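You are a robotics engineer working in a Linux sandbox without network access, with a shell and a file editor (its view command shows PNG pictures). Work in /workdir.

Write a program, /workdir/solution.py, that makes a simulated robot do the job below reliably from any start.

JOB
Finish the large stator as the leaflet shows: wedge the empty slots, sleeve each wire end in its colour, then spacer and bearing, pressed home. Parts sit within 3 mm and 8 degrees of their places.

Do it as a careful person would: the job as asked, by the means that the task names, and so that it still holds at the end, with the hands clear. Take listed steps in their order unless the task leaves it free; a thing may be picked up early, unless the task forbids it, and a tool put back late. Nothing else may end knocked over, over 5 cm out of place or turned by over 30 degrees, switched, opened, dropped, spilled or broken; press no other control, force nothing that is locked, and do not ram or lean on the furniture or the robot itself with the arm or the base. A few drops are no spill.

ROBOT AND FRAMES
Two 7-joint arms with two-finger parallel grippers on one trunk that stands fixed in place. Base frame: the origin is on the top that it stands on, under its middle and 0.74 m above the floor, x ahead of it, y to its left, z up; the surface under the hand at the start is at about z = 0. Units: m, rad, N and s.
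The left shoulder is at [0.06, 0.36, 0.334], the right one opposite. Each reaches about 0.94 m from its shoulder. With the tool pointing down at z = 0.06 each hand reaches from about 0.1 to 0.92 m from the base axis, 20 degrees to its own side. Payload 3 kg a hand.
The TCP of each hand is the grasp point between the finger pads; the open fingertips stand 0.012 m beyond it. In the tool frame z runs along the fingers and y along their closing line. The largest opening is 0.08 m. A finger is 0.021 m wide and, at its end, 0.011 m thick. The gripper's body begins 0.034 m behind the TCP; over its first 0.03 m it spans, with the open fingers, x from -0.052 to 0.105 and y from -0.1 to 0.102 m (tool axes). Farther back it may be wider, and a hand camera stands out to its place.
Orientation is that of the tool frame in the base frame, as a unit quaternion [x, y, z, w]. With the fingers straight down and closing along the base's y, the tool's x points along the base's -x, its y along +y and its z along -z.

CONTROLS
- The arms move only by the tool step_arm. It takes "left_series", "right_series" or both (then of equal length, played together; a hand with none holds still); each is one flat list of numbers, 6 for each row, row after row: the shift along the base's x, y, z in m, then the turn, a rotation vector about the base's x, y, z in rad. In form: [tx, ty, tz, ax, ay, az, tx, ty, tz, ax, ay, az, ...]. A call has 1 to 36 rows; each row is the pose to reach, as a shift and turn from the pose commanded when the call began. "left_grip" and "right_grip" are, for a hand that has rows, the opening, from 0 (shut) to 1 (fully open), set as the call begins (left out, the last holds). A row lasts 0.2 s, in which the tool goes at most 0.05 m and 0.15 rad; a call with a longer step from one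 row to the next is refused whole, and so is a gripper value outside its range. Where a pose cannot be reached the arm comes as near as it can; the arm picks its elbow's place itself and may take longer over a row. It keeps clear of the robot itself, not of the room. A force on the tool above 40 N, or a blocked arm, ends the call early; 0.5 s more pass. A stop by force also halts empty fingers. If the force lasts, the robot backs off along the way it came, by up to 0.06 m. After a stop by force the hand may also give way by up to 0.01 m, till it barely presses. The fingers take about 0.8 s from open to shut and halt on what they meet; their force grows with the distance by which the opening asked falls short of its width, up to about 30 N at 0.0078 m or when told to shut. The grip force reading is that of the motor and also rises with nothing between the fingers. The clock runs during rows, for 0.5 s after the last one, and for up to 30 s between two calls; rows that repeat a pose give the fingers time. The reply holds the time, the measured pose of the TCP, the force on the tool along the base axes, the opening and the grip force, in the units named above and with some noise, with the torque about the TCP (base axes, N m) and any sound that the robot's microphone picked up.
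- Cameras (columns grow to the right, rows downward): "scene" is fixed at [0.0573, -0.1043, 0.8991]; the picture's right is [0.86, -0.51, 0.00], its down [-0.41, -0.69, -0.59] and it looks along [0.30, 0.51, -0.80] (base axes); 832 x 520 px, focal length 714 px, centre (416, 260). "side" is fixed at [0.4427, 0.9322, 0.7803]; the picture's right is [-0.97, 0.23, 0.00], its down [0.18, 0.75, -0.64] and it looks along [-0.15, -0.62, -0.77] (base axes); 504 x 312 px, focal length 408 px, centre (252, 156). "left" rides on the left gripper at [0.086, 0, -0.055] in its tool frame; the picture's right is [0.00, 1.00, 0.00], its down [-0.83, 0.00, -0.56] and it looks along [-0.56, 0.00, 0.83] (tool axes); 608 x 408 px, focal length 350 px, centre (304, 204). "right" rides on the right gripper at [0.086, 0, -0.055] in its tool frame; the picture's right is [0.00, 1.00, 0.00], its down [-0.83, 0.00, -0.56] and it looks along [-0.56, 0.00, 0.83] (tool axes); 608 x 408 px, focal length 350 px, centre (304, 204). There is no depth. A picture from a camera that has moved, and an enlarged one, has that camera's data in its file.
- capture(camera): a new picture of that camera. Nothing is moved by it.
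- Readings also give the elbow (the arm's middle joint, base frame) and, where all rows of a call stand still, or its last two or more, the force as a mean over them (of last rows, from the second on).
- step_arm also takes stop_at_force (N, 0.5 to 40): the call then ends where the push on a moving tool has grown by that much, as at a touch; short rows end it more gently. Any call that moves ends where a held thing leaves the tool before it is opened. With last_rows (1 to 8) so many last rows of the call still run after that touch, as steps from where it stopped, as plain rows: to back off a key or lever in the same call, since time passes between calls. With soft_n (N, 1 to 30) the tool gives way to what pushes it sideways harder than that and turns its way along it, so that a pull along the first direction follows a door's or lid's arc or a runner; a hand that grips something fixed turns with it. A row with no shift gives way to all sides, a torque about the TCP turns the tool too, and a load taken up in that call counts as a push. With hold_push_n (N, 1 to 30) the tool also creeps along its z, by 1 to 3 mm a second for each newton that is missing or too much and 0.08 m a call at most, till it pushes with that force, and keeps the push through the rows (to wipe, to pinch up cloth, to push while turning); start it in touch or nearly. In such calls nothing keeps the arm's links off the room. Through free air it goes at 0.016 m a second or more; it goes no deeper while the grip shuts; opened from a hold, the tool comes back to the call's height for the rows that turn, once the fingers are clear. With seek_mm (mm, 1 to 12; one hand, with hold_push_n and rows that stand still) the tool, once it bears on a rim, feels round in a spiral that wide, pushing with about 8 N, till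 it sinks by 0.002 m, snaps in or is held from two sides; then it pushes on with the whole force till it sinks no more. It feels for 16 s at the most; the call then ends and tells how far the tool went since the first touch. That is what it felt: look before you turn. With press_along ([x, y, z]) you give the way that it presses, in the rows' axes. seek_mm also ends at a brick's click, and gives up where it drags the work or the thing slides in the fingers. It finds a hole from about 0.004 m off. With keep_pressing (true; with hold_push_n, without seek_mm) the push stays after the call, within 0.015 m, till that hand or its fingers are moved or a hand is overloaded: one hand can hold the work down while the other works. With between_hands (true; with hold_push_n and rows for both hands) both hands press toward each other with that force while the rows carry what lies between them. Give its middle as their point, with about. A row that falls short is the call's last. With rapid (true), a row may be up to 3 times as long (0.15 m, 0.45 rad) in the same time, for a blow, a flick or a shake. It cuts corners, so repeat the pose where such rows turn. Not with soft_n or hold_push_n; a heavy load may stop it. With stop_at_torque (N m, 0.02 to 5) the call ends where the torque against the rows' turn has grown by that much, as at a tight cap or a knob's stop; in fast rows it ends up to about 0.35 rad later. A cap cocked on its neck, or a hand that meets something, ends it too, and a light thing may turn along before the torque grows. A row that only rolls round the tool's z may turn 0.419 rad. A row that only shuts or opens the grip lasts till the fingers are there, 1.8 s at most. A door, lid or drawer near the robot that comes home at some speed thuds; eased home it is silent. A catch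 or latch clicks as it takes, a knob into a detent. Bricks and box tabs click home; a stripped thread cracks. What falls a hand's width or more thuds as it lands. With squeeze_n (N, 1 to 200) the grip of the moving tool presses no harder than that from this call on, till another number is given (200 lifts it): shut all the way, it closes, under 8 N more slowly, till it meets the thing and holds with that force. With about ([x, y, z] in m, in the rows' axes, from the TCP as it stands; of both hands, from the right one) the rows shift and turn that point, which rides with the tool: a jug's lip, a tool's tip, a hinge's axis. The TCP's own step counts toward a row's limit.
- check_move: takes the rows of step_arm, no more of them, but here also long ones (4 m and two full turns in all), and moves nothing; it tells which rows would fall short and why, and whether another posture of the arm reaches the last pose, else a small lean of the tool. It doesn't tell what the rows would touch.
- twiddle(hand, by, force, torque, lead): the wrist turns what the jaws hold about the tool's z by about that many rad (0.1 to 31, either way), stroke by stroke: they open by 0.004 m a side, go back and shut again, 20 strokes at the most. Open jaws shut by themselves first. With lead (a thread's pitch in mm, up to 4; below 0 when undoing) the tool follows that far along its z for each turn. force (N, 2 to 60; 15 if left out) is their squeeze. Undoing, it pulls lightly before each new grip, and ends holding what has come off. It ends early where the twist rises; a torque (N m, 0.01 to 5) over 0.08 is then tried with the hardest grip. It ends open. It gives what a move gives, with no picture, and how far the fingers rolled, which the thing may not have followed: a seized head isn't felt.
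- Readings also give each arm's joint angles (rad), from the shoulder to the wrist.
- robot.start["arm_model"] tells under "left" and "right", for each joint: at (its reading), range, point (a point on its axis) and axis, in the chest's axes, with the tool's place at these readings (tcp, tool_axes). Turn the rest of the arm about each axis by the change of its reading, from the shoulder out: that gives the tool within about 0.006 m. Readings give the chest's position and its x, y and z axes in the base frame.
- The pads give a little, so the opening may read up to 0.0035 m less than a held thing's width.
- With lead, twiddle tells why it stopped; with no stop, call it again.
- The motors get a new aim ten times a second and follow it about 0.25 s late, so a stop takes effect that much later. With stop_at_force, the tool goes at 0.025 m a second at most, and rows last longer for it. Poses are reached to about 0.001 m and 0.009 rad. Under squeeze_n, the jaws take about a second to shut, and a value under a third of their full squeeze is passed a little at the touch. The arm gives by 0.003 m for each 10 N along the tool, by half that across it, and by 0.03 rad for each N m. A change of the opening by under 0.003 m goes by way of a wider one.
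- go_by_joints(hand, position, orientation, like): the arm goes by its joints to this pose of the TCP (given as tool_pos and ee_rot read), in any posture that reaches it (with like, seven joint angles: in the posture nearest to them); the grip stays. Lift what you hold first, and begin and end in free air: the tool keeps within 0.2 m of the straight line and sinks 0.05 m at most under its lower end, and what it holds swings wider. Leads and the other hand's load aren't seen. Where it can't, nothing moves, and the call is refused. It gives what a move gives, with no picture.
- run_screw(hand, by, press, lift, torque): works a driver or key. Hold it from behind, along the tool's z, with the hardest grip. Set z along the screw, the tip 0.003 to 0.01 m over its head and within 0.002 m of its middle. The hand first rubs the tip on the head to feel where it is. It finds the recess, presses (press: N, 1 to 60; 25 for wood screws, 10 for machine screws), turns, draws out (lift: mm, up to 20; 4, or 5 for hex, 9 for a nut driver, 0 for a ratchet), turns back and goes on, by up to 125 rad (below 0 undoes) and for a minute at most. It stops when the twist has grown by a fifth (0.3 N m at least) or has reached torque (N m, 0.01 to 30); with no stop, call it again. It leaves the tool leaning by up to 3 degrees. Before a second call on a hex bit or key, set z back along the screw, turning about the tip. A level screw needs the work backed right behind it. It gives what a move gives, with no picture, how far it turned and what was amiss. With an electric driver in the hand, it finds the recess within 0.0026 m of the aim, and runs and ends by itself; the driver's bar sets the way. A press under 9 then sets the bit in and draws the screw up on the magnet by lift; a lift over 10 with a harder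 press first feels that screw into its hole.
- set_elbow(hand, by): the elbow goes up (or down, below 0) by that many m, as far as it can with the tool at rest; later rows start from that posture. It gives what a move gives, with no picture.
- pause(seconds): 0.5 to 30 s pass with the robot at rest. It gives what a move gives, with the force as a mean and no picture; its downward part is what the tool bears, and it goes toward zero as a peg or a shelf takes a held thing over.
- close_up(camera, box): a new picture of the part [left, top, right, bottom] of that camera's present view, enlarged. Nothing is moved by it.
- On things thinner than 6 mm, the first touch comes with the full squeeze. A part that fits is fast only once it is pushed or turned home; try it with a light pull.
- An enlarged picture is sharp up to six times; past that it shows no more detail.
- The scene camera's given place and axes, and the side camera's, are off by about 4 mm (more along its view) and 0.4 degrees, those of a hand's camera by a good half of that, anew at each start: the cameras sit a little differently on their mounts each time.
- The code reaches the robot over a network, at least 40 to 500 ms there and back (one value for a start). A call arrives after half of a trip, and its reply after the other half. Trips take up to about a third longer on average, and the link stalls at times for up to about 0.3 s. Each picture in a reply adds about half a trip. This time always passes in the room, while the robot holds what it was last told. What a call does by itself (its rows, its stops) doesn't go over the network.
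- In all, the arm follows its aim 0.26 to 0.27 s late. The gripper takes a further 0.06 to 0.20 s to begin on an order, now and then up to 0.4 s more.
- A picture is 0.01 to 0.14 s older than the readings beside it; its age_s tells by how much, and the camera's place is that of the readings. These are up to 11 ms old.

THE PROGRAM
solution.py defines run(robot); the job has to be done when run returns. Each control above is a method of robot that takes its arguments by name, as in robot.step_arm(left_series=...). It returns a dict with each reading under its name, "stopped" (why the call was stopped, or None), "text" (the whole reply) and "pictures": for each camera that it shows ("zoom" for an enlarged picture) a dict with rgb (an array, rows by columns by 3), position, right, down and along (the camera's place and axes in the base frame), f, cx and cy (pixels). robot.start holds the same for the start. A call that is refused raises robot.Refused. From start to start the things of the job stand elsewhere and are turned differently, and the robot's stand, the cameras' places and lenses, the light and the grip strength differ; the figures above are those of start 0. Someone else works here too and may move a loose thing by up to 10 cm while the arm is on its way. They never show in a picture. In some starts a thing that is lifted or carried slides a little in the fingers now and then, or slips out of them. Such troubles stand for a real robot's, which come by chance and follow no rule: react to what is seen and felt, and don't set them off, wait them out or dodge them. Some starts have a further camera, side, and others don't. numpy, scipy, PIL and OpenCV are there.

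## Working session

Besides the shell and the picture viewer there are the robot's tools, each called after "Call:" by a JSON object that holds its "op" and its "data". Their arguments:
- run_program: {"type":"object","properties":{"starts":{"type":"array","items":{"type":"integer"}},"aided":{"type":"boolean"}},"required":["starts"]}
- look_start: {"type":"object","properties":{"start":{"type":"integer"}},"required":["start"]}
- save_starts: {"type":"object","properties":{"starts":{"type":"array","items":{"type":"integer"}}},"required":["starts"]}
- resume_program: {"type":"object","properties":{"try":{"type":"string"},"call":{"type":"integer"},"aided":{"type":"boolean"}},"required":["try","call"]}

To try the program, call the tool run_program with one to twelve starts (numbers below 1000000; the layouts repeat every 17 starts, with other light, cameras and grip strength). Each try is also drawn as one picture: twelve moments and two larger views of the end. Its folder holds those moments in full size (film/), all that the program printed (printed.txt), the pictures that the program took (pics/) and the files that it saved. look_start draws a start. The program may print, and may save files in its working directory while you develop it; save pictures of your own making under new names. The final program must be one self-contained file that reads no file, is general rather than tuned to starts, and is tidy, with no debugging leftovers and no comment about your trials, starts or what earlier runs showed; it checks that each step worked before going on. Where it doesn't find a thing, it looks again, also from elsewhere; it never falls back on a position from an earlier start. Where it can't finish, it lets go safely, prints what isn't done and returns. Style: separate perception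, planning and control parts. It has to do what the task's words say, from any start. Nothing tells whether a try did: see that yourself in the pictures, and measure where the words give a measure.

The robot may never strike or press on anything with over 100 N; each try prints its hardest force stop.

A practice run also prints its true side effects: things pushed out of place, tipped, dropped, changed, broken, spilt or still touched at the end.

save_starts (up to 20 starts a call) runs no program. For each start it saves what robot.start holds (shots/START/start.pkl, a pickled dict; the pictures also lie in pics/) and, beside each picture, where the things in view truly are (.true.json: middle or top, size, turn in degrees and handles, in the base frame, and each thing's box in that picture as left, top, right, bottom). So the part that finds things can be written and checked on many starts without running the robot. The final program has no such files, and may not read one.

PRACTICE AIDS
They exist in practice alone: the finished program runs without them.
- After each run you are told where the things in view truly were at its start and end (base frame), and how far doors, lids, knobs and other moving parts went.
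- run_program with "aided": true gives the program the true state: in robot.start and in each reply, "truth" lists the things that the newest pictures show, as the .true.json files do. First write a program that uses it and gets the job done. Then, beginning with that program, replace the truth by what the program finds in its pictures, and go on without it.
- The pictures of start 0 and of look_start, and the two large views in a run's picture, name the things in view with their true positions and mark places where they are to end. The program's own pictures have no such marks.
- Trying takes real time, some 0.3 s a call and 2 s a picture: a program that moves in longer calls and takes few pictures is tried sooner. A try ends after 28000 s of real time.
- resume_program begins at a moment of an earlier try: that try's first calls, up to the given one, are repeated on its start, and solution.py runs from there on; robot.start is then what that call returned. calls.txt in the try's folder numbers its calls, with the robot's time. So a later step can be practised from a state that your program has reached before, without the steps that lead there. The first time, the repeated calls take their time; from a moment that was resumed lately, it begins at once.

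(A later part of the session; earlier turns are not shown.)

```bash
cd /workdir; cat src/30_plan.py
```

```text
# ==========================================================================
# Planning: kinematics, free room, and the choice of hand, grasp and posture
# ==========================================================================

DOWN = pose(axes=np.diag([-1.0, 1.0, -1.0]))
FULL_OPENING = 0.08
TRAVEL_HEIGHT = 0.18        # of the TCP between strokes
SHORT_STROKE = 0.05
APPROACH, LETTING_GO = 10 * MM, 6 * MM      # by how much the fingers then stand wider than the part
TALLEST, FARTHEST = 0.28, 0.64              # height and depth allowed for where the table has not been searched
FINGERTIP, FINGER_WIDTH = 12 * MM, 21 * MM
HOVER = 2.5 * MM            # a stroke that ends in a touch is planned to this far above it
YAWS = np.arange(0, 360, 10) * DEG
TILTS = np.array([0, 6, -6, 12, -12, 18, -18, 23, -23, 30, -30, 40, -40, 50, -50]) * DEG
LYING_TILTS = np.array([45, 40, 35, 30, -30, -25, -20]) * DEG
ELBOW_SWINGS = (0.0, 0.7, -0.7, 1.5, -1.5)
# Postures from folded ahead to turned outward, with the shoulder edge-on to the work.  Any way may lead over them.
FOLDED = np.array([(0.6, -0.8, 0.0, 2.45, 0.0, 1.4, -0.8), (0.0, -0.8, 0.0, 2.45, 0.0, 1.4, -0.8),
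                   (-1.2, -0.8, 0.0, 2.45, 0.0, 1.4, -0.8), (0.0, 0.2, -1.3, 1.8, 0.2, 1.3, -0.8),
                   (0.85, 0.25, -2.15, 1.95, 0.2, 1.3, -0.8)])
PARKED = {'left': FOLDED[-1], 'right': FOLDED[1]}
LEAST_ROOM = 0.3            # of the margin wished for

# Low and high corners in the tool frame: body, block, plug, camera rod, camera, camera's back, wrist.
HAND_BODY = np.array([((-33, -103, -110), (33, 101, -34)), ((-54, -19, -85), (-30, 19, -45)),
                      ((-54, -45, -85), (-30, -19, -53)), ((30, -18, -75), (75, 18, -51)),
                      ((75, -14, -75), (106, 14, -49)), ((30, -20, -110), (112, 20, -62)),
                      ((-45, -45, -170), (45, 100, -110))]) * MM


def hand_boxes(opening, load=None):
    """The hand's body, its fingers at this opening, and the corners of what they hold."""
    half, gape, boxes = FINGER_WIDTH / 2, opening / 2, []
    for side in (-1, 1):
        for thick, back, front in ((11 * MM, -8 * MM, FINGERTIP), (27 * MM, -40 * MM, -8 * MM)):
            ys = sorted((side * gape, side * (gape + thick)))
            boxes.append(((-half, ys[0], back), (half, ys[1], front)))
    if load is not None:
        boxes.append((load.min(0), load.max(0)))
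    return np.concatenate([HAND_BODY, boxes])


class Chain:
    """The kinematics of one arm, for many postures at once."""

    def __init__(self, start, hand):
        model = start['arm_model'][hand]
        chest = pose(start['chest position'], np.array(start['chest axes']).T)
        self.zero = np.array(model['at'])
        self.low, self.high = np.array(model['range']).T
        self.low[1] = max(self.low[1], -1.4)      # leaning back farther, the arm comes too near its own foot
        self.points = carried(chest, np.array(model['point']))
        self.axes = np.array(model['axis']) @ chest[:3, :3].T
        self.axes /= np.linalg.norm(self.axes, axis=1, keepdims=True)
        self.tool = chest @ pose(model['tcp'], Rotation.from_matrix(np.array(model['tool_axes']).T).as_matrix())
        self.twists = np.zeros((7, 4, 4))
        self.twists[:, :3, :3] = np.cross(np.eye(3), self.axes[:, None])
        self.twists[:, :3, 3] = np.cross(self.points, self.axes)

    def forward(self, postures):
        """The tool's poses, and a point and the direction of each joint's axis."""
        angles = (postures - self.zero).T[..., None, None]
        links = np.eye(4) + np.sin(angles) * self.twists[:, None] + (1 - np.cos(angles)) * (self.twists @ self.twists)[:, None]
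        for j in range(1, 7):
            links[j] = links[j - 1] @ links[j]
        points = np.einsum('jnab,jb->nja', links[..., :3, :], np.c_[self.points, np.ones(7)])
        return links[6] @ self.tool, points, np.einsum('jnab,jb->nja', links[..., :3, :3], self.axes)

    def inverse(self, goals, postures, steps):
        """Postures near the given ones for these tool poses, and whether each got there."""
        postures, errors, busy = postures.copy(), np.ones(len(goals)), np.arange(len(goals))
        for _ in range(steps):
            tools, points, axes = self.forward(postures[busy])
            twist = goals[busy, :3, :3] @ tools[:, :3, :3].transpose(0, 2, 1)
            angle = np.arccos(np.clip((np.trace(twist, 0, 1, 2) - 1) / 2, -0.999, 1))
            twist = (twist[:, [2, 0, 1], [1, 2, 0]] - twist[:, [1, 2, 0], [2, 0, 1]]) / np.sinc(angle / np.pi)[:, None] / 2
            error = np.c_[goals[busy, :3, 3] - tools[:, :3, 3], 0.3 * twist]
            errors[busy] = np.linalg.norm(error, axis=1) + (angle > 1)
            weights = np.sqrt(np.clip(self.slack(postures[busy]) / 0.15, 0.2, 1))
            slopes = np.concatenate([np.cross(axes, tools[:, None, :3, 3] - points), 0.3 * axes], 2) * weights[..., None]
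            step = slopes @ np.linalg.solve(slopes.transpose(0, 2, 1) @ slopes + 1e-4 * np.eye(6), error[..., None])
            step = step[..., 0] * weights
            step /= np.maximum(1, np.abs(step).max(1, keepdims=True) / 0.5)
            before, postures[busy] = postures[busy], np.clip(postures[busy] + step, self.low + 0.012, self.high - 0.012)
            busy = busy[np.abs(postures[busy] - before).max(1) > 0.0005]
            if not len(busy):
                break
        return postures, errors < MM

    def slack(self, postures):
        return np.minimum(postures - self.low, self.high - postures)

    def seeds(self, goals):
        """For each goal, first guesses with the elbow swung to several sides, and some by chance."""
        hand = np.sign(self.axes[0, 2])
        offset = goals[:, :2, 3] - 0.2 * goals[:, :2, 2] - self.points[0, :2]
        heading = hand * np.arctan2(offset[:, 1], offset[:, 0])
        roll = heading - hand * np.arctan2(-goals[:, 1, 0], -goals[:, 0, 0])
        middle = (self.low[6] + self.high[6]) / 2
        seeds = np.tile([0, -0.3, 0, 2.5, 0, 0.9, 0], (len(goals), len(ELBOW_SWINGS), 1))
        seeds[..., 0], seeds[..., 2] = heading[:, None] - np.array(ELBOW_SWINGS), np.array(ELBOW_SWINGS) * hand
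        seeds[..., 6] = ((roll - middle + np.pi) % (2 * np.pi) - np.pi + middle)[:, None]
        chance = np.random.default_rng(0).uniform(self.low, self.high, (len(goals), min(12, 2 + 100 // len(goals)), 7))
        chance[..., 0], chance[..., 3] = heading[:, None] - chance[..., 2] * hand, 2.5
        return np.clip(np.concatenate([seeds, chance], 1), self.low + 0.1, self.high - 0.1)

    def spheres(self, postures):
        """Spheres (centre and radius) round the arm from its shoulder to its elbow, and from there to its hand."""
        tools, points, axes = self.forward(postures)

        def along(first, last, radius, count):
            centres = first[:, None] + np.linspace(0, 1, count)[:, None] * (last - first)[:, None]
            return np.concatenate([centres, np.full(centres.shape[:2] + (1,), radius)], 2)

        shoulder, elbow, wrist = points[:, 1], points[:, 3], points[:, 5]
        flange = tools[:, :3, 3] - 0.16 * tools[:, :3, 2]
        upper = [along(shoulder - 0.07 * axes[:, 1], shoulder + 0.07 * axes[:, 1], 0.062, 4),
                 along(shoulder, points[:, 2], 0.062, 6)]
        middle, beside = (elbow + 2 * wrist) / 3, 0.08 * axes[:, 5]
        lower = [along(elbow, middle, 0.062, 5), along(middle + 0.6 * beside, wrist + beside, 0.05, 3),
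                 along(wrist, flange - 0.085 * tools[:, :3, 2], 0.056, 2),
                 along(flange, flange - 0.045 * tools[:, :3, 2], 0.048, 2)]
        return np.concatenate(upper, 1), np.concatenate(lower, 1)

    def foot(self):
        """Spheres round the arm's foot and column, with the distance that the robot keeps from them."""
        x, y, _ = self.points[0]
        return np.array([[x + dx, y, z, radius] for dx, z, radius in (
            (0, 0.0, 0.104), (0, 0.04, 0.104), (0, 0.08, 0.10), (0, 0.12, 0.094), (0, 0.16, 0.07), (0, 0.20, 0.07),
            (0, 0.24, 0.07), (0, 0.28, 0.07), (-0.05, 0.02, 0.12), (-0.1, 0.02, 0.11))])


def spheres(points, radius, margin):
    """Obstacles are rows of a centre, a radius and the margin wished for round it."""
    points = np.asarray(points, float).reshape(-1, 3)
    return np.c_[points, np.broadcast_to(radius, len(points)), np.full(len(points), margin)]


def obstacles_of(scene, aim=None):
    """Spheres round all that is known on the table, but for the part, wire or shaft at the aim."""
    groups = [spheres([(0.0, 0, z) for z in (0.0, 0.04, 0.08)], 0.055, 15 * MM),
              spheres([(-0.01 - 0.1 * z, 0, z) for z in np.arange(0.1, 0.8, 0.01)], np.linspace(0.04, 0.07, 70), 15 * MM)]
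    if scene.stator is None:
        return np.vstack(groups)
    posts = [spheres(carried(part.middle, grid([0.0], [0.0], span(part.shape.length / 2 - 2 * MM, 4 * MM))),
                     part.shape.width / 2, 12 * MM) for part in scene.parts if part.shape not in RINGS]
    posts += [spheres(carried(part.middle, arc((0, 0, 0), part.shape.width / 2 - 5 * MM, 8)[:, :3]), 6 * MM, 12 * MM)
              for part in scene.parts if part.shape in RINGS]
    for rack in scene.racks:
        if not any(part.shape is WEDGE and gap(part.pose, rack) < RACK_LENGTH / 2 for part in scene.parts):
            posts += [spheres(carried(rack, grid([station], [0.0], PEG_TOP - np.arange(2, 12, 3) * MM)), 2 * MM, 7 * MM)
                      for station in RACK_STATIONS]
    for angle in WIRE_ANGLES:
        heights = np.arange(78, 115, 3) * MM
        sleeved = any(seat.shape is SLEEVE and seat.angle == angle and seat.state != 'empty' for seat in scene.seats)
        posts.append(spheres(carried(scene.stator @ turn(z=angle), grid([SLEEVE.radius], [0.0], heights)),
                             np.where(sleeved & (heights < SLEEVE.home), SLEEVE.width / 2, MM), 7 * MM))
    posts.append(spheres(carried(scene.stator, grid([0.0], [0.0], np.arange(81, 110, 4) * MM)), 6 * MM, 7 * MM))
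    groups += [post for post in posts
               if aim is None or np.linalg.norm(post[:, :2].mean(0) - aim[:2, 3]) > 5 * MM]
    disc = grid(span(60 * MM, 6 * MM), span(60 * MM, 6 * MM), [WINDING_TOP - 4 * MM])
    groups.append(spheres(carried(scene.stator, disc[np.hypot(*disc[:, :2].T) < 56 * MM]), 4 * MM, 3 * MM))
    wall = np.vstack([arc((0, 0, z), STATOR_RADIUS - 6 * MM, 40)[:, :3] for z in np.arange(20, 61, 10) * MM])
    groups.append(spheres(carried(scene.stator, wall), 7 * MM, 8 * MM))
    nest = grid(span(NEST_DEPTH / 2 - 6 * MM, 8.5 * MM), span(NEST_WIDTH / 2 - 6 * MM, 8.5 * MM), [NEST_TOP - 7 * MM])
    groups.append(spheres(carried(scene.stator, nest[np.hypot(*nest[:, :2].T) > 45 * MM]), 8 * MM, 4 * MM))
    for rack in scene.racks:
        board = grid(span(72 * MM, 9 * MM), span(14 * MM, 7 * MM), [RACK_TOP / 2])
        groups.append(spheres(carried(rack, board), RACK_TOP / 2 + MM, 4 * MM))
    if scene.leaflet is not None:
        y, rise = grid(span(LEAFLET_WIDTH / 2 + 0.015, 0.015), np.linspace(0, 1, 21)).T
        face = np.c_[rise * LEAFLET_LEAN + 16 * MM, y, rise * LEAFLET_HEIGHT - 8 * MM]
        groups.append(spheres(carried(scene.leaflet, face), 20 * MM, 16 * MM))
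    return np.vstack(groups)


def room_round_boxes(tools, boxes, obstacles):
    """For each tool pose, the least distance of its boxes from an obstacle, in margins."""
    obstacles = np.broadcast_to(obstacles, (len(tools),) + obstacles.shape[-2:])
    local = ((obstacles[..., :3] - tools[:, None, :3, 3]) @ tools[:, :3, :3]).astype(np.float32)
    distance = np.inf
    for low, high in boxes.astype(np.float32):
        outside = local - np.clip(local, low, high)
        distance = np.minimum(distance, np.einsum('ijk,ijk->ij', outside, outside))
    return ((np.sqrt(distance) - obstacles[..., 3]) / obstacles[..., 4]).min(1, initial=1.0)


@dataclass
class Stroke:
    """A way straight down to a pose: the pose above it, and the posture in which the arm starts there."""
    hand: str
    low: np.ndarray
    high: np.ndarray
    posture: np.ndarray
    cost: float
    index: int      # of its low pose among those asked for


def cheapest_first(plans):
    return sorted(plans, key=lambda plan: plan.cost)


class Planner:
    def __init__(self, start, scene):
        self.scene = scene
        self.chains = {hand: Chain(start, hand) for hand in HANDS}
        self.postures = {hand: np.array(start[f'{hand}_joint angles']) for hand in HANDS}
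        self.failed = []
        self.feet = np.vstack([chain.foot() for chain in self.chains.values()])
        self.idle_arm = {hand: np.concatenate(self.chains[other].spheres(PARKED[other][None]), 1)[0]
                         for hand, other in zip(HANDS, HANDS[::-1])}

    def headroom(self, points):
        """How far these points are from the table, from unsearched things on it, and from the wall behind it."""
        floor, wall = TALLEST, FARTHEST
        if self.scene.leaflet is not None:
            floor = TALLEST * (np.linalg.norm(points[..., :2] - self.scene.stator[:2, 3], axis=-1) > WORK_RADIUS + 0.1)
            wall = max(wall, self.scene.leaflet[0, 3] + LEAFLET_DEPTH - 20 * MM)
        return np.minimum(points[..., 2] - floor, wall - points[..., 0])

    def hand_room(self, tools, boxes, obstacles, least_margin=MM):
        """Free room round the hand, in margins up to 1, from the things, the arms' feet and the table."""
        obstacles = np.vstack([obstacles, spheres(self.feet[:, :3], self.feet[:, 3], 15 * MM)])
        obstacles[:, 4] = np.maximum(obstacles[:, 4], least_margin)
        obstacles = obstacles[cdist(obstacles[:, :3], tools[:, :3, 3]).min(1) - obstacles[:, 3] < 0.23]
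        room = np.concatenate([room_round_boxes(tools[k:k + 200], boxes, obstacles) for k in range(0, len(tools), 200)])
        for k, box in enumerate(boxes):
            corners = grid(*box.T) @ tools[:, :3, :3].transpose(0, 2, 1) + tools[:, None, :3, 3]
            margin = max(least_margin, 12 * MM if k < len(HAND_BODY) else MM)
            room = np.minimum(room, self.headroom(corners).min(1) / margin)
        return room

    def arm_room(self, hand, postures, obstacles):
        """Free room round the arm's links, and between its hand and its own upper arm or the other arm."""
        chain, margin = self.chains[hand], 30 * MM
        upper, lower = chain.spheres(postures)
        links = np.concatenate([upper[:, -2:], lower], 1)
        obstacles = np.vstack([obstacles[::5, :4], self.feet, self.idle_arm[hand] + [0, 0, 0, 25 * MM]])
        distance = (cdist(links[..., :3].reshape(-1, 3), obstacles[:, :3]) - obstacles[:, 3]).min(1)
        distance = np.minimum(distance.reshape(links.shape[:2]), self.headroom(links)) - links[..., 3]
        shoulder, wrist = upper[:, :7, None], lower[:, None, 4:] + [0, 0, 0, 15 * MM]
        own = np.linalg.norm(shoulder[..., :3] - wrist[..., :3], axis=-1) - shoulder[..., 3] - wrist[..., 3]
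        arms = np.concatenate([upper, np.tile(self.idle_arm[hand] + [0, 0, 0, 15 * MM], (len(upper), 1, 1))], 1)
< truncated lines 244-258 >
..., (0.5, 0.0), (1.0, 0.0), (1.0, 0.5), (1.0, 1.0)):
            goals = lows[index]
            goals[:, 2, 3] += rise * shortest
            goals[:, 2, 3] += onward * np.maximum(TRAVEL_HEIGHT - goals[:, 2, 3], 0)
            before = postures
            postures, there = chain.inverse(goals, postures, 12 if rise else 40)
            there &= (np.abs(postures - before).max(1) < 0.7) | (rise == 0)
            if there.any():
                room[there] = np.minimum(room[there], self.arm_room(hand, postures[there], obstacles))
            stretch = np.linalg.norm(chain.forward(postures)[1][:, 5] - chain.points[1], axis=1)
            slack = np.min([slack, chain.slack(postures).min(1), 8 * (0.72 - stretch)], 0)
            keep = there & (room > LEAST_ROOM)
            if not keep.any():
                break
            postures, goals, index, room, slack = (array[keep] for array in (postures, goals, index, room, slack))
            if rise == 1:
                costs = (4 * (1 - room) + 2 * np.clip(1 - slack / 0.25, 0, 1) ** 2 + 1.5 * (1 - onward)
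                         + 0.4 * np.abs(postures[:, 2]) + np.maximum(np.abs(postures[:, 4]) - 1.2, 0)
                         + 0.05 * np.abs(postures - self.postures[hand]).sum(1) + self.doubts(hand, lows[index], postures))
                for k, goal, posture, cost in zip(index, goals, postures, costs):
                    if k not in found or cost < found[k].cost:
                        found[k] = Stroke(hand, lows[k], goal, posture, cost, k)
        return cheapest_first(found.values())

    def doubts(self, hand, lows, postures):
        """The extra cost of strokes that are like those that have failed."""
        return sum(3.0 * (np.linalg.norm(lows[:, :3, 3] - stroke.low[:3, 3], axis=1) < 0.02)
                   * (np.abs(postures - stroke.posture).max(1) < 0.5) for stroke in self.failed if stroke.hand == hand)

    def route(self, hand, start, goal, boxes):
        """Postures to go through, by straight lines in the joints, or None: the shortest way on a roadmap."""
        chain, obstacles = self.chains[hand], obstacles_of(self.scene)

        def rooms(postures):
            tools = chain.forward(postures)[0]
            return self.hand_room(tools, boxes, obstacles, 20 * MM), self.arm_room(hand, postures, obstacles), tools[:, 2, 3]

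        ends = np.array([start, goal])
        end_hand, end_arm, _ = rooms(ends)

        def fit(postures):
            hand_room, arm_room, height = rooms(postures)
            wanted = (end_hand - 0.1 + 2 * cdist(postures, ends, 'chebyshev')).min(1)
            return (hand_room >= np.minimum(wanted, 0.95)) & (arm_room >= min(end_arm.min() - 0.1, 0.6)), height

        def clear(one, other):
            good, height = fit(np.linspace(one, other, int(np.abs(other - one).max() / 0.05) + 3))
            return good.all() and height.min() > min(height[0], height[-1]) - 0.03

        random = np.random.default_rng(0)
        for count in (100, 500):
            shares = np.clip(random.uniform(-0.5, 1.5, (count, 1)), 0, 1)
            nodes = start + shares * (goal - start) + random.normal(size=(count, 7)) * random.uniform(0.05, 0.6, (count, 1))
            nodes = np.clip(np.vstack([FOLDED, nodes]), chain.low + 0.03, chain.high - 0.03)
            way = shortest_way(np.vstack([ends, nodes[fit(nodes)[0]]]), clear)
            if way:
                return way
        return None


def shortest_way(nodes, clear):
    """The shortest way from the first node to the second, or None.  Its legs are checked as they are needed."""
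    lengths, checked = cdist(nodes, nodes) + 0.5, set()
    for _ in range(300):
        before, path = dijkstra(lengths, indices=1, return_predecessors=True)[1], [0]
        if before[0] < 0:
            break
        while path[-1] != 1:
            path.append(before[path[-1]])
        for leg in zip(path, path[1:]):
            if leg not in checked and not clear(*nodes[list(leg)]):
                lengths[leg] = lengths[leg[::-1]] = 0
                break
            checked.add(leg)
        else:
            return list(nodes[path[1:]])
    return None


@dataclass
class Grip:
    """How the tool holds a part."""
    held: np.ndarray      # the part's pose in the tool frame
    width: float
    opening: float        # of the fingers on their way to it
    hover: float          # over zero where the fingertips go down till they touch the ground
    cost: float


@dataclass
class Transfer:
    """How a part gets from one place to another."""
    part: Part
    grip: Grip
    pick: Stroke
    place: Stroke
    cost: float


def on_corner(tilt, roll=0.0):
    """The tool's pose, leaning about the closing line, that has the fingertips' lowest edge at the origin."""
    return turn(y=tilt) @ turn(x=roll) @ DOWN @ shift(np.copysign(FINGER_WIDTH / 2, tilt), 0, -FINGERTIP)


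def fingertips(tilt, height, roll=0.0):
    """That pose, shifted so that the pads' middle at this height is over the origin."""
    aside = min(FINGER_WIDTH / 2, height / np.tan(max(2 * abs(tilt), 1e-6)))
    return shift(np.copysign(1, tilt) * aside) @ on_corner(tilt, roll)


def grips(shape):
    """The grips on a part's top end from which it can be fitted: from above, and from the side for one that lies."""
    sides = [(shape.width, turn())] + [(shape.thickness, turn(z=np.pi / 2))] * (shape is WEDGE)
    result = []
    for tilt in TILTS:
        tool = shift(z=shape.hold - FINGERTIP + on_corner(tilt)[2, 3]) @ turn(y=tilt) @ DOWN
        result += [Grip(np.linalg.inv(side @ tool), width, width + APPROACH, 0.0, 3 * abs(tilt)) for width, side in sides]
    for tilt in LYING_TILTS:      # the hand leans over the top end, and the pads cover 7 mm of it
        side, height = np.sign(tilt), shape.thickness / 2
        beyond = min(height / np.tan(abs(tilt)), FINGER_WIDTH * np.cos(tilt))
        lying = shift(side * (7 * MM - beyond), 0, height) @ turn(y=side * np.pi / 2)
        result.append(Grip(np.linalg.inv(on_corner(tilt)) @ lying, shape.width, shape.width + APPROACH, HOVER,
                           1 + 3 * (np.pi / 2 - abs(tilt))))
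    return result


def symmetries(shape):
    return np.array([turn(z=yaw) for yaw in ((0, np.pi) if shape is WEDGE else YAWS)])


def plan_picks(planner, hand, part, grip):
    """Strokes that take the part in this grip, with the fingers closing level."""
    poses = part.pose @ symmetries(part.shape)
    if part.shape is not WEDGE:
        poses = np.vstack([poses, poses @ shift(z=-part.shape.length) @ turn(y=np.pi)])
    tools = shift(z=grip.hover) @ poses @ np.linalg.inv(grip.held)
    usable = (np.abs(tools[:, 2, 1]) < 6 * DEG) & (tools[:, 2, 2] < -0.5) & (part.upright != bool(grip.hover))
    return planner.strokes(hand, tools[usable], grip.opening, part.middle)


def plan_places(planner, hand, seat, grip):
    """Strokes that bring a part in this grip into its seat."""
    target = seat.pose(planner.scene.stator, seat.shape.release)
    tools = target @ symmetries(seat.shape) @ np.linalg.inv(grip.held)
    return planner.strokes(hand, tools, grip.width + LETTING_GO, target)


def plan_transfer(planner, parts, seat, active):
    """The best way to take one of these like parts to the seat, or None.  The active hand is preferred."""
    options = [(grip.cost + 2.5 * (hand != active), hand, grip) for hand in HANDS for grip in grips(seat.shape)]
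    transfers = []
    for handicap, hand, grip in sorted(options, key=lambda option: option[0]):
        if transfers and transfers[0].cost < handicap + 1:
            break
        picks = [(part, pick) for part in parts for pick in plan_picks(planner, hand, part, grip)[:2]
                 if not transfers or handicap + pick.cost < transfers[0].cost]
        places = plan_places(planner, hand, seat, grip) if picks else []
        for part, pick in picks if places else []:
            place = min(places, key=lambda stroke: stroke.cost + 0.1 * np.abs(stroke.posture - pick.posture).sum())
            transfers.append(Transfer(part, grip, pick, place, handicap + pick.cost + place.cost))
        transfers = cheapest_first(transfers)
    return transfers[0] if transfers else None


def order_seats(planner, seats):
    """The seats with the slots that are hardest for a grip from the side first: a fallen wedge gets the easiest."""
    def ease(seat):
        costs = [(grip.hover, grip.cost + stroke.cost) for hand in HANDS for grip in grips(WEDGE)
                 for stroke in plan_places(planner, hand, seat, grip)[:1]]
        return [-min((cost for hover, cost in costs if hover == kind), default=np.inf) for kind in (HOVER, 0.0)]

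    slots = [seat for seat in seats if seat.shape is WEDGE]
    return sorted(slots, key=ease) + seats[len(slots):]


def breed_grips(planner, hand, part, axis, width, skew):
    """Pairs of a grip and a stroke that close along this axis of a part, give or take the skew.

    The yaw, tilt and roll of the tool, and where it grips, are drawn by chance and bred for free room.
    """
    shape, random = part.shape, np.random.default_rng(len(planner.failed))
    corners, opening = box_round(part.pose, shape), width + APPROACH * (1 if skew < 15 * DEG or shape in RINGS else 2)
    bottom = max(corners[:, 2].min(), planner.scene.ground(part.middle[:3, 3]) - 2 * MM)
    spare = max(corners[:, 2].max() - bottom - WEDGE.thickness, 0)
    hover = HOVER * (spare < 5 * MM)
    base = shift(*part.middle[:2, 3], bottom + HOVER) @ turn(z=np.arctan2(-axis[0], axis[1]))
    limits = np.array([skew, 58 * DEG, min(spare / 0.05, 10 * DEG), min(np.ptp(corners @ base[:3, 0]) / 2 - 2 * MM, 10 * MM),
                       max(spare - 5 * MM, 0), 1])
    weights = [shape not in RINGS, 1.5, 1, 1, 1, 0] * (limits > 0.5 * MM)
    obstacles = obstacles_of(planner.scene, part.middle)
    if shape not in RINGS:
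        radius = shape.thickness / 2
        body = grid([0.0], [radius - shape.width / 2, shape.width / 2 - radius], span(shape.length / 2 - radius, 2 * MM))
        obstacles = np.vstack([obstacles, spheres(carried(shift(z=hover) @ part.middle, body), radius, 5 * MM)])

    def tools_for(draws):
        return np.array([base @ shift(along, 0, abs(lift) + abs(roll) * (opening / 2 + 11 * MM))
                         @ turn(z=yaw + np.pi * (half > 0)) @ fingertips(tilt, 3 * MM, roll)
                         for yaw, tilt, roll, along, lift, half in draws * limits])

    draws = random.uniform(-1, 1, (1200, 6))
    for _ in range(4):
        room = planner.hand_room(tools_for(draws), hand_boxes(opening), obstacles)
        order = np.argsort(-np.minimum(room, 0.7), kind='stable')[:200]
        fit = draws[order[room[order] > LEAST_ROOM]]
        draws = np.vstack([draws[order], np.clip(np.repeat(draws[order[:80]], 8, 0) + random.normal(0, 0.12, (640, 6)), -1, 1)])
    return [(Grip(np.linalg.inv(shift(z=-hover) @ stroke.low) @ part.pose, width, opening, hover,
                  np.abs(fit[stroke.index]) @ weights + (width == shape.length)), stroke)
            for stroke in planner.strokes(hand, tools_for(fit), opening, part.middle)]


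def plan_rough_picks(planner, hand, part):
    """Pairs of a grip and a stroke that get hold of a part in a tight place anyhow, the best first."""
    shape, pairs = part.shape, []
    sides = [(axis, width) for axis, width in zip(part.pose[:3, :3].T, (shape.thickness, shape.width, shape.length))
             if abs(axis[2]) < 0.6]
    for skew in (45 * DEG,) if shape is not WEDGE and part.upright else (12 * DEG, 40 * DEG):
        for axis, width in sides if not pairs else []:
            pairs += breed_grips(planner, hand, part, axis, width, min(skew, 20 * DEG) if width == shape.length else skew)
    return sorted(pairs, key=lambda pair: pair[0].cost + pair[1].cost)


def plan_put_downs(planner, part, grip, pick):
    """Strokes that set a part on a bare spot of the table as it was picked, but for its heading."""
    tool = shift(z=-grip.hover) @ pick.low
    bottom = box_round(tool @ grip.held, part.shape)[:, 2].min()
    tool = shift(*-(tool @ grip.held @ shift(z=-part.shape.length / 2))[:2, 3], HOVER - bottom) @ tool
    tools = [spot @ turn(z=yaw) @ tool for spot in planner.scene.spots for yaw in YAWS[::3]]
    return planner.strokes(pick.hand, tools, grip.opening)


def plan_relocation(planner, part, seat, active):
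    """The best way to move a part to a bare spot from where it can be taken to the seat, or None."""
    options = [(grip.cost + pick.cost + 2.5 * (hand != active), grip, pick)
               for hand in HANDS for grip, pick in plan_rough_picks(planner, hand, part)[:1]]
    for cost, grip, pick in sorted(options, key=lambda option: option[0]):
        puts, transfers = plan_put_downs(planner, part, grip, pick), []
        for put in puts[:len(puts) // 2 + 1:len(puts) // 24 + 1]:
            moved = Part(part.shape, part.colour, shift(z=-HOVER) @ put.low @ grip.held)
            onward = plan_transfer(planner, [moved], seat, pick.hand)
            if onward:
                transfers.append(Transfer(part, grip, pick, put, cost + put.cost + onward.cost))
            if len(transfers) > 3:
                break
        if transfers:
            return cheapest_first(transfers)[0]
    return None


def plan_press(planner, seat, active):
    """The best stroke that brings the fingertips down on the part in a seat, or None."""
    shape = seat.shape
    top, tilts = seat.pose(planner.scene.stator, shape.home + HOVER), np.repeat(TILTS[:11], len(symmetries(shape)))
    tools = [top @ shift(5 * MM * (shape is WEDGE and tilt == 0)) @ symmetry @ fingertips(tilt, 0.4 * MM)      # off the windings
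             for tilt in TILTS[:11] for symmetry in symmetries(shape)]
    for hand in sorted(HANDS, key=lambda hand: hand != active):
        strokes = planner.strokes(hand, tools, shape.straddle, top)
        if strokes:
            return min(strokes, key=lambda stroke: stroke.cost + 4 * abs(tilts[stroke.index]))
    return None


def plan_views(planner, hand, camera, point, distances):
    """Places at these distances from which the hand's camera sees the point from sides that differ widely."""
    views = []

    def unhidden(tool):
        sight = np.linspace(point, (tool @ camera)[:3, 3], 30)[2:]
        return (planner.scene.ground(sight) < sight[:, 2]).all()

    def likeness(stroke):
        return sum(2 * max(0, 2 - np.linalg.norm(rotation_between(view.high, stroke.high))) ** 2 for view in views)

    for distance in distances:
        back = pose(-carried(camera, np.array([0, 0, distance])))
        tools = [pose(point) @ turn(z=yaw) @ turn(y=tilt) @ DOWN @ back for yaw in YAWS[::2] for tilt in (0, 20 * DEG)]
        strokes = planner.strokes(hand, [tool for tool in tools if unhidden(tool)], FULL_OPENING, shortest=0)
        if strokes:
            views.append(min(strokes, key=lambda stroke: stroke.cost + likeness(stroke)))
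    return views
```

```bash
cd /workdir; cat src/40_control.py src/90_debug.py
```

```text
# ==========================================================================
# Control: one arm with its gripper and camera
# ==========================================================================

GUARD = 8.0      # a way down ends at this force


def floats(values):
    return [float(value) for value in np.ravel(values)]


class Arm:
    def __init__(self, robot, hand, planner):
        self.robot, self.hand, self.planner = robot, hand, planner
        self.reply = robot.start
        self.aim = self.pose
        self.load, self.gripped = None, 0.0      # the held part's corners in the tool frame, and the opening on it
        self.mount, self.cast = None, np.zeros(2)
        self.view = robot.start['pictures'][hand]
        self.view_size = np.array(self.view['rgb'].shape[1::-1])
        self.camera = np.linalg.inv(pose(self.pose[:3, 3], planner.chains[hand].tool[:3, :3])) @ camera_pose(self.view)

    def reading(self, name):
        return np.array(self.reply[f'{self.hand}_{name}'])

    @property
    def pose(self):
        return pose(self.reading('tool_pos'), Rotation.from_quat(self.reading('ee_rot')).as_matrix())

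    @property
    def posture(self):
        return self.reading('joint angles')

    @property
    def width(self):
        return float(self.reading('width'))

    def note(self, reply, goal):
        """Take in the reply to a move towards the goal.  Returns why it stopped early, or None."""
        self.reply = reply
        self.planner.postures[self.hand] = self.posture
        stopped = reply['stopped'] or ('out of reach' if 'out of reach' in reply['text'] else None)
        self.aim = self.pose if stopped else goal
        if 'heard' in reply['text']: log('  HEARD',reply['text'][reply['text'].index('heard'):][:60].replace('\n',' '),'t',reply['time']) #DBG
        if stopped and 'changed' not in stopped: log('  STOP',stopped,self.pose[:3,3],goal[:3,3]) #DBG
        if self.load is not None and (self.width < self.gripped / 2 or 'left the tool' in reply['text']):
            self.load = None
            raise Slip('the part slipped out of the fingers')
        return stopped

    def travel(self, posture, goal=None):
        """Go through free air to this posture, or to the tool pose that it stands for."""
        route = self.planner.route(self.hand, self.posture, posture, hand_boxes(self.width, self.load))
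        if route is None:
            log('  no route',self.hand,self.posture.tolist(),posture.round(3).tolist()) #DBG
            raise Setback('there is no clear way for the arm')
        for stop in route:
            self.hop(stop, goal if stop is route[-1] else None)

    def hop(self, posture, goal=None):
        """Go straight to a posture by the joints.

        Close to the robot's own body that is refused: such a hop is halved, and its last bit goes by rows.
        """
        tool = self.planner.chains[self.hand].forward(posture[None])[0][0] if goal is None else goal
        try:
            stopped = self.note(self.robot.go_by_joints(
                hand=self.hand, position=floats(tool[:3, 3]), like=floats(posture),
                orientation=floats(Rotation.from_matrix(tool[:3, :3]).as_quat())), tool)
        except self.robot.Refused:
            log('  refused',self.posture,posture) #DBG
            if np.abs(posture - self.posture).max() > 0.4 and np.linalg.norm(tool - self.aim) > 0.15:
                self.hop((self.posture + posture) / 2)
                return self.hop(posture, goal)
            stopped = self.move(tool) if self.reaches(tool) else 'out of reach'
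        if np.abs(self.posture-posture).max()>.15: log('  other posture',self.posture,posture) #DBG
        if stopped:
            raise Setback(f'the arm did not get there ({stopped})')

    def rows(self, goal, step):
        """Rows of step_arm for a straight line from the commanded pose to the goal."""
        move, twist = goal[:3, 3] - self.aim[:3, 3], rotation_between(self.aim, goal)
        count = int(np.clip(np.ceil(max(np.linalg.norm(move) / step, np.linalg.norm(twist) / 0.1)), 1, 33))
        return np.linspace(0, 1, count + 1)[1:, None] * np.r_[move, twist]

    def reaches(self, goal):
        reply = self.robot.check_move(**{f'{self.hand}_series': floats(self.rows(goal, 0.02))})
        if reply.get(f'{self.hand} hand would fall short'): log('  short',self.pose[:3,3],goal[:3,3],self.posture,reply['text']) #DBG
        return not reply.get(f'{self.hand} hand would fall short')

    def move(self, goal, step=0.02, rest=0, opening=None, force=None):
        """Move in a straight line, then rest for some rows.  Returns why it stopped early, or None."""
        rows = self.rows(goal, step)
        order = {f'{self.hand}_series': floats(np.vstack([rows] + [rows[-1]] * rest))}
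        if opening is not None:
            order[f'{self.hand}_grip'] = float(min(opening / FULL_OPENING, 1))
        if force is not None:
            order['stop_at_force'] = force
        return self.note(self.robot.step_arm(**order), goal)

    def glide(self, goal):
        """Move through what should be free air, feeling for things in the way, and come to rest."""
        stopped = self.move(goal, 5 * MM, rest=2, force=GUARD)
        if stopped:
            raise Setback(f'something is in the way ({stopped})')

    def rise(self, height):
        """Go straight up to this height, slowly at first."""
        for z, step in ((min(self.aim[2, 3] + 25 * MM, height), 5 * MM), (height, 0.02)):
            if z > self.aim[2, 3] + MM:
                self.move(shift(z=z - self.aim[2, 3]) @ self.aim, step)

    def grip(self, opening):
        """Set the fingers to this opening, and wait for them and the arm to come to rest."""
        self.move(self.aim, rest=1, opening=opening)

    def let_go(self, opening):
        self.load = None
        self.grip(opening)

    def picture(self, data):
        """A picture from the hand's camera.  Its place is reckoned from the tool's reading, so that the two agree."""
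        position = self.pose[:3, 3] + camera_pose(data)[:3, :3] @ self.camera[:3, :3].T @ self.camera[:3, 3]
        p=Picture(dict(data, position=position), np.eye(4) if self.mount is None else self.mount, self.cast); p.raw=camera_pose(data); return p #DBG
        return Picture(dict(data, position=position), np.eye(4) if self.mount is None else self.mount, self.cast)

    def close_up(self, corner, size):
        box = np.round(np.r_[corner, corner + size]).astype(int).tolist()
        self.last=self.robot.close_up(camera=self.hand, box=box); return self.last['pictures']['zoom'] #DBG
        return self.robot.close_up(camera=self.hand, box=box)['pictures']['zoom']

    def look(self, points):
        """A picture enlarged as far as it still holds these points."""
        local = carried(np.linalg.inv(self.pose @ self.camera), np.array(points))
        pixels = [self.view['cx'], self.view['cy']] + self.view['f'] * local[:, :2] / np.maximum(local[:, 2:], 0.01)
        size = self.view_size * np.clip((np.ptp(pixels, axis=0) / self.view_size).max(), 0.2, 1)
        middle = (pixels.min(0) + pixels.max(0)) / 2
        return self.picture(self.close_up(np.clip(middle - size / 2, 0, self.view_size - size), size))

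    def overview(self):
        """The camera's whole view at twice its size, from four enlarged quarters."""
        half = self.view_size // 2
        quarters = [[self.close_up(half * (column, row), half) for column in (0, 1)] for row in (0, 1)]
        rgb = np.vstack([np.hstack([quarter['rgb'] for quarter in row]) for row in quarters])
        picture = self.picture(dict(quarters[0][0], rgb=rgb))
        picture.balance()
        self.cast = picture.cast
        return picture




from PIL import Image as _Image
_count=[0]
np.set_printoptions(suppress=True,precision=3,linewidth=200,legacy='1.25')
def show(name,picture,edges):
    im=np.clip(picture.rgb,0,255).astype(np.uint8)
    for u in picture.project(edges[:,:3]): cv2.circle(im,tuple(int(v) for v in np.round(np.clip(u,-1e4,1e4)*8)),8,(0,255,0),-1,cv2.LINE_AA,3)
    _count[0]+=1; _Image.fromarray(im).save('d%03d_%s.jpg'%(_count[0],name),quality=90)
def log(*a):
    with open('log.txt','a') as f: print(*a,file=f)

def things_of(reply):
    T=reply.get('truth') or []
    return T.get('things',[]) if isinstance(T,dict) else T
def true_held(reply,frame,part):
    mid=carried(frame,np.array([0,0,-part.shape.length/2]))
    for t in things_of(reply):
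        if part.shape.name in t['name'] and np.linalg.norm(mid-t['centre'])<.02 and 'rack' not in t['name']:
            log('    TRUE-est',((t['centre']-mid)*1e3).round(1),'tilt',t.get('tilt'),'est tilt',round(np.arccos(min(1,frame[2,2]))/DEG,1))
def truth(robot,scene):
    for t in things_of(robot.capture(camera='scene')):
        if any(k in t['name'] for k in('wedge','sleeve','spacer','shielded','large stator')) and (t.get('tilt') or 'rack' in t['name']): log('    T',t['name'],t['centre'],t['yaw'],t['tilt'])
def log_plan(tag,seat,t,job):
    log(tag,seat,t.pick.hand,round(t.cost,2),'tilt',round(np.arcsin(t.pick.low[2,0])/DEG),round(np.arcsin(t.place.low[2,0])/DEG),'w',round(t.grip.width*1e3),'side' if t.grip.hover else '','t',job.arm.reply['time'])
DROPS={}
_rng=[None]
def maybe_drop(job,part):
    if DROPS.get(part.colour,0)<=0 or job.transfer.place.low[2,3]<.06: return
    if part.colour=='white' and job.tries[job.seat]>1: return
    DROPS[part.colour]-=1; HIDE.add(part.colour)
    arm=job.arm
    if _rng[0] is None: _rng[0]=np.random.default_rng(int(abs(job.robot.start['pictures']['left']['rgb'].sum()))%100000)
    route=job.planner.route(arm.hand,arm.posture,job.transfer.place.posture,hand_boxes(arm.width,arm.load))
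    f=_rng[0].uniform(.05,.8)*len(route)
    for stop in route[:int(f)]: arm.hop(stop)
    arm.hop(arm.posture+(route[int(f)]-arm.posture)*(f%1))
    log('FORCED DROP',part.colour,arm.pose[:3,3])
    arm.let_go(.05); arm.grip(.05); truth(job.robot,job.scene)
    raise Slip('forced')
import pickle as _pickle, copy as _copy
def _plain(o):
    if isinstance(o,Picture): return dict(_kind='Picture',**dict(o.__dict__,rgb=np.round(o.rgb).clip(0,255).astype(np.uint8),tensors={}))
    if isinstance(o,Shape): return dict(_kind='Shape',name=o.name)
    if isinstance(o,(Part,Seat,Scene)): return dict(_kind=type(o).__name__,**{k:_plain(v) for k,v in o.__dict__.items()})
    if isinstance(o,list): return [_plain(v) for v in o]
    return o
def record(tag,reply,**kw):
    with open('r%03d_%s.pkl'%(_count[0]+1,tag),'wb') as f: _pickle.dump(dict({k:_plain(v) for k,v in kw.items()},truth=things_of(reply)),f)

HIDE=set()
def only_seats(keep):
    """keep: wedge angles in degrees and colours"""
    global order_seats,find_racks
    fs,fr,ins=order_seats,find_racks,Job.insert
    order_seats=lambda p,s:[x for k,x in enumerate(fs(p,s)) if (k if x.shape is WEDGE else x.colour) in keep]
    def racks(p,s):
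        r,parts=fr(p,s); return r,[replace(x,colour='hidden') if x.colour in HIDE else x for x in parts]
    find_racks=racks
    def insert(self,seat): ins(self,seat); HIDE.clear()
    Job.insert=insert
def stress():
    global run
    _run=run
    def run(robot):
        r=np.random.default_rng(int(robot.start['pictures']['scene']['rgb'].sum())%100000)
        c=str(r.choice(SLEEVE_COLOURS)); ring=str(r.choice(['brass','brass','steel']))
        DROPS.update({'white':1,c:1,ring:1}); only_seats({3,c,'brass',ring}); log('STRESS',DROPS)
        _run(robot)
```

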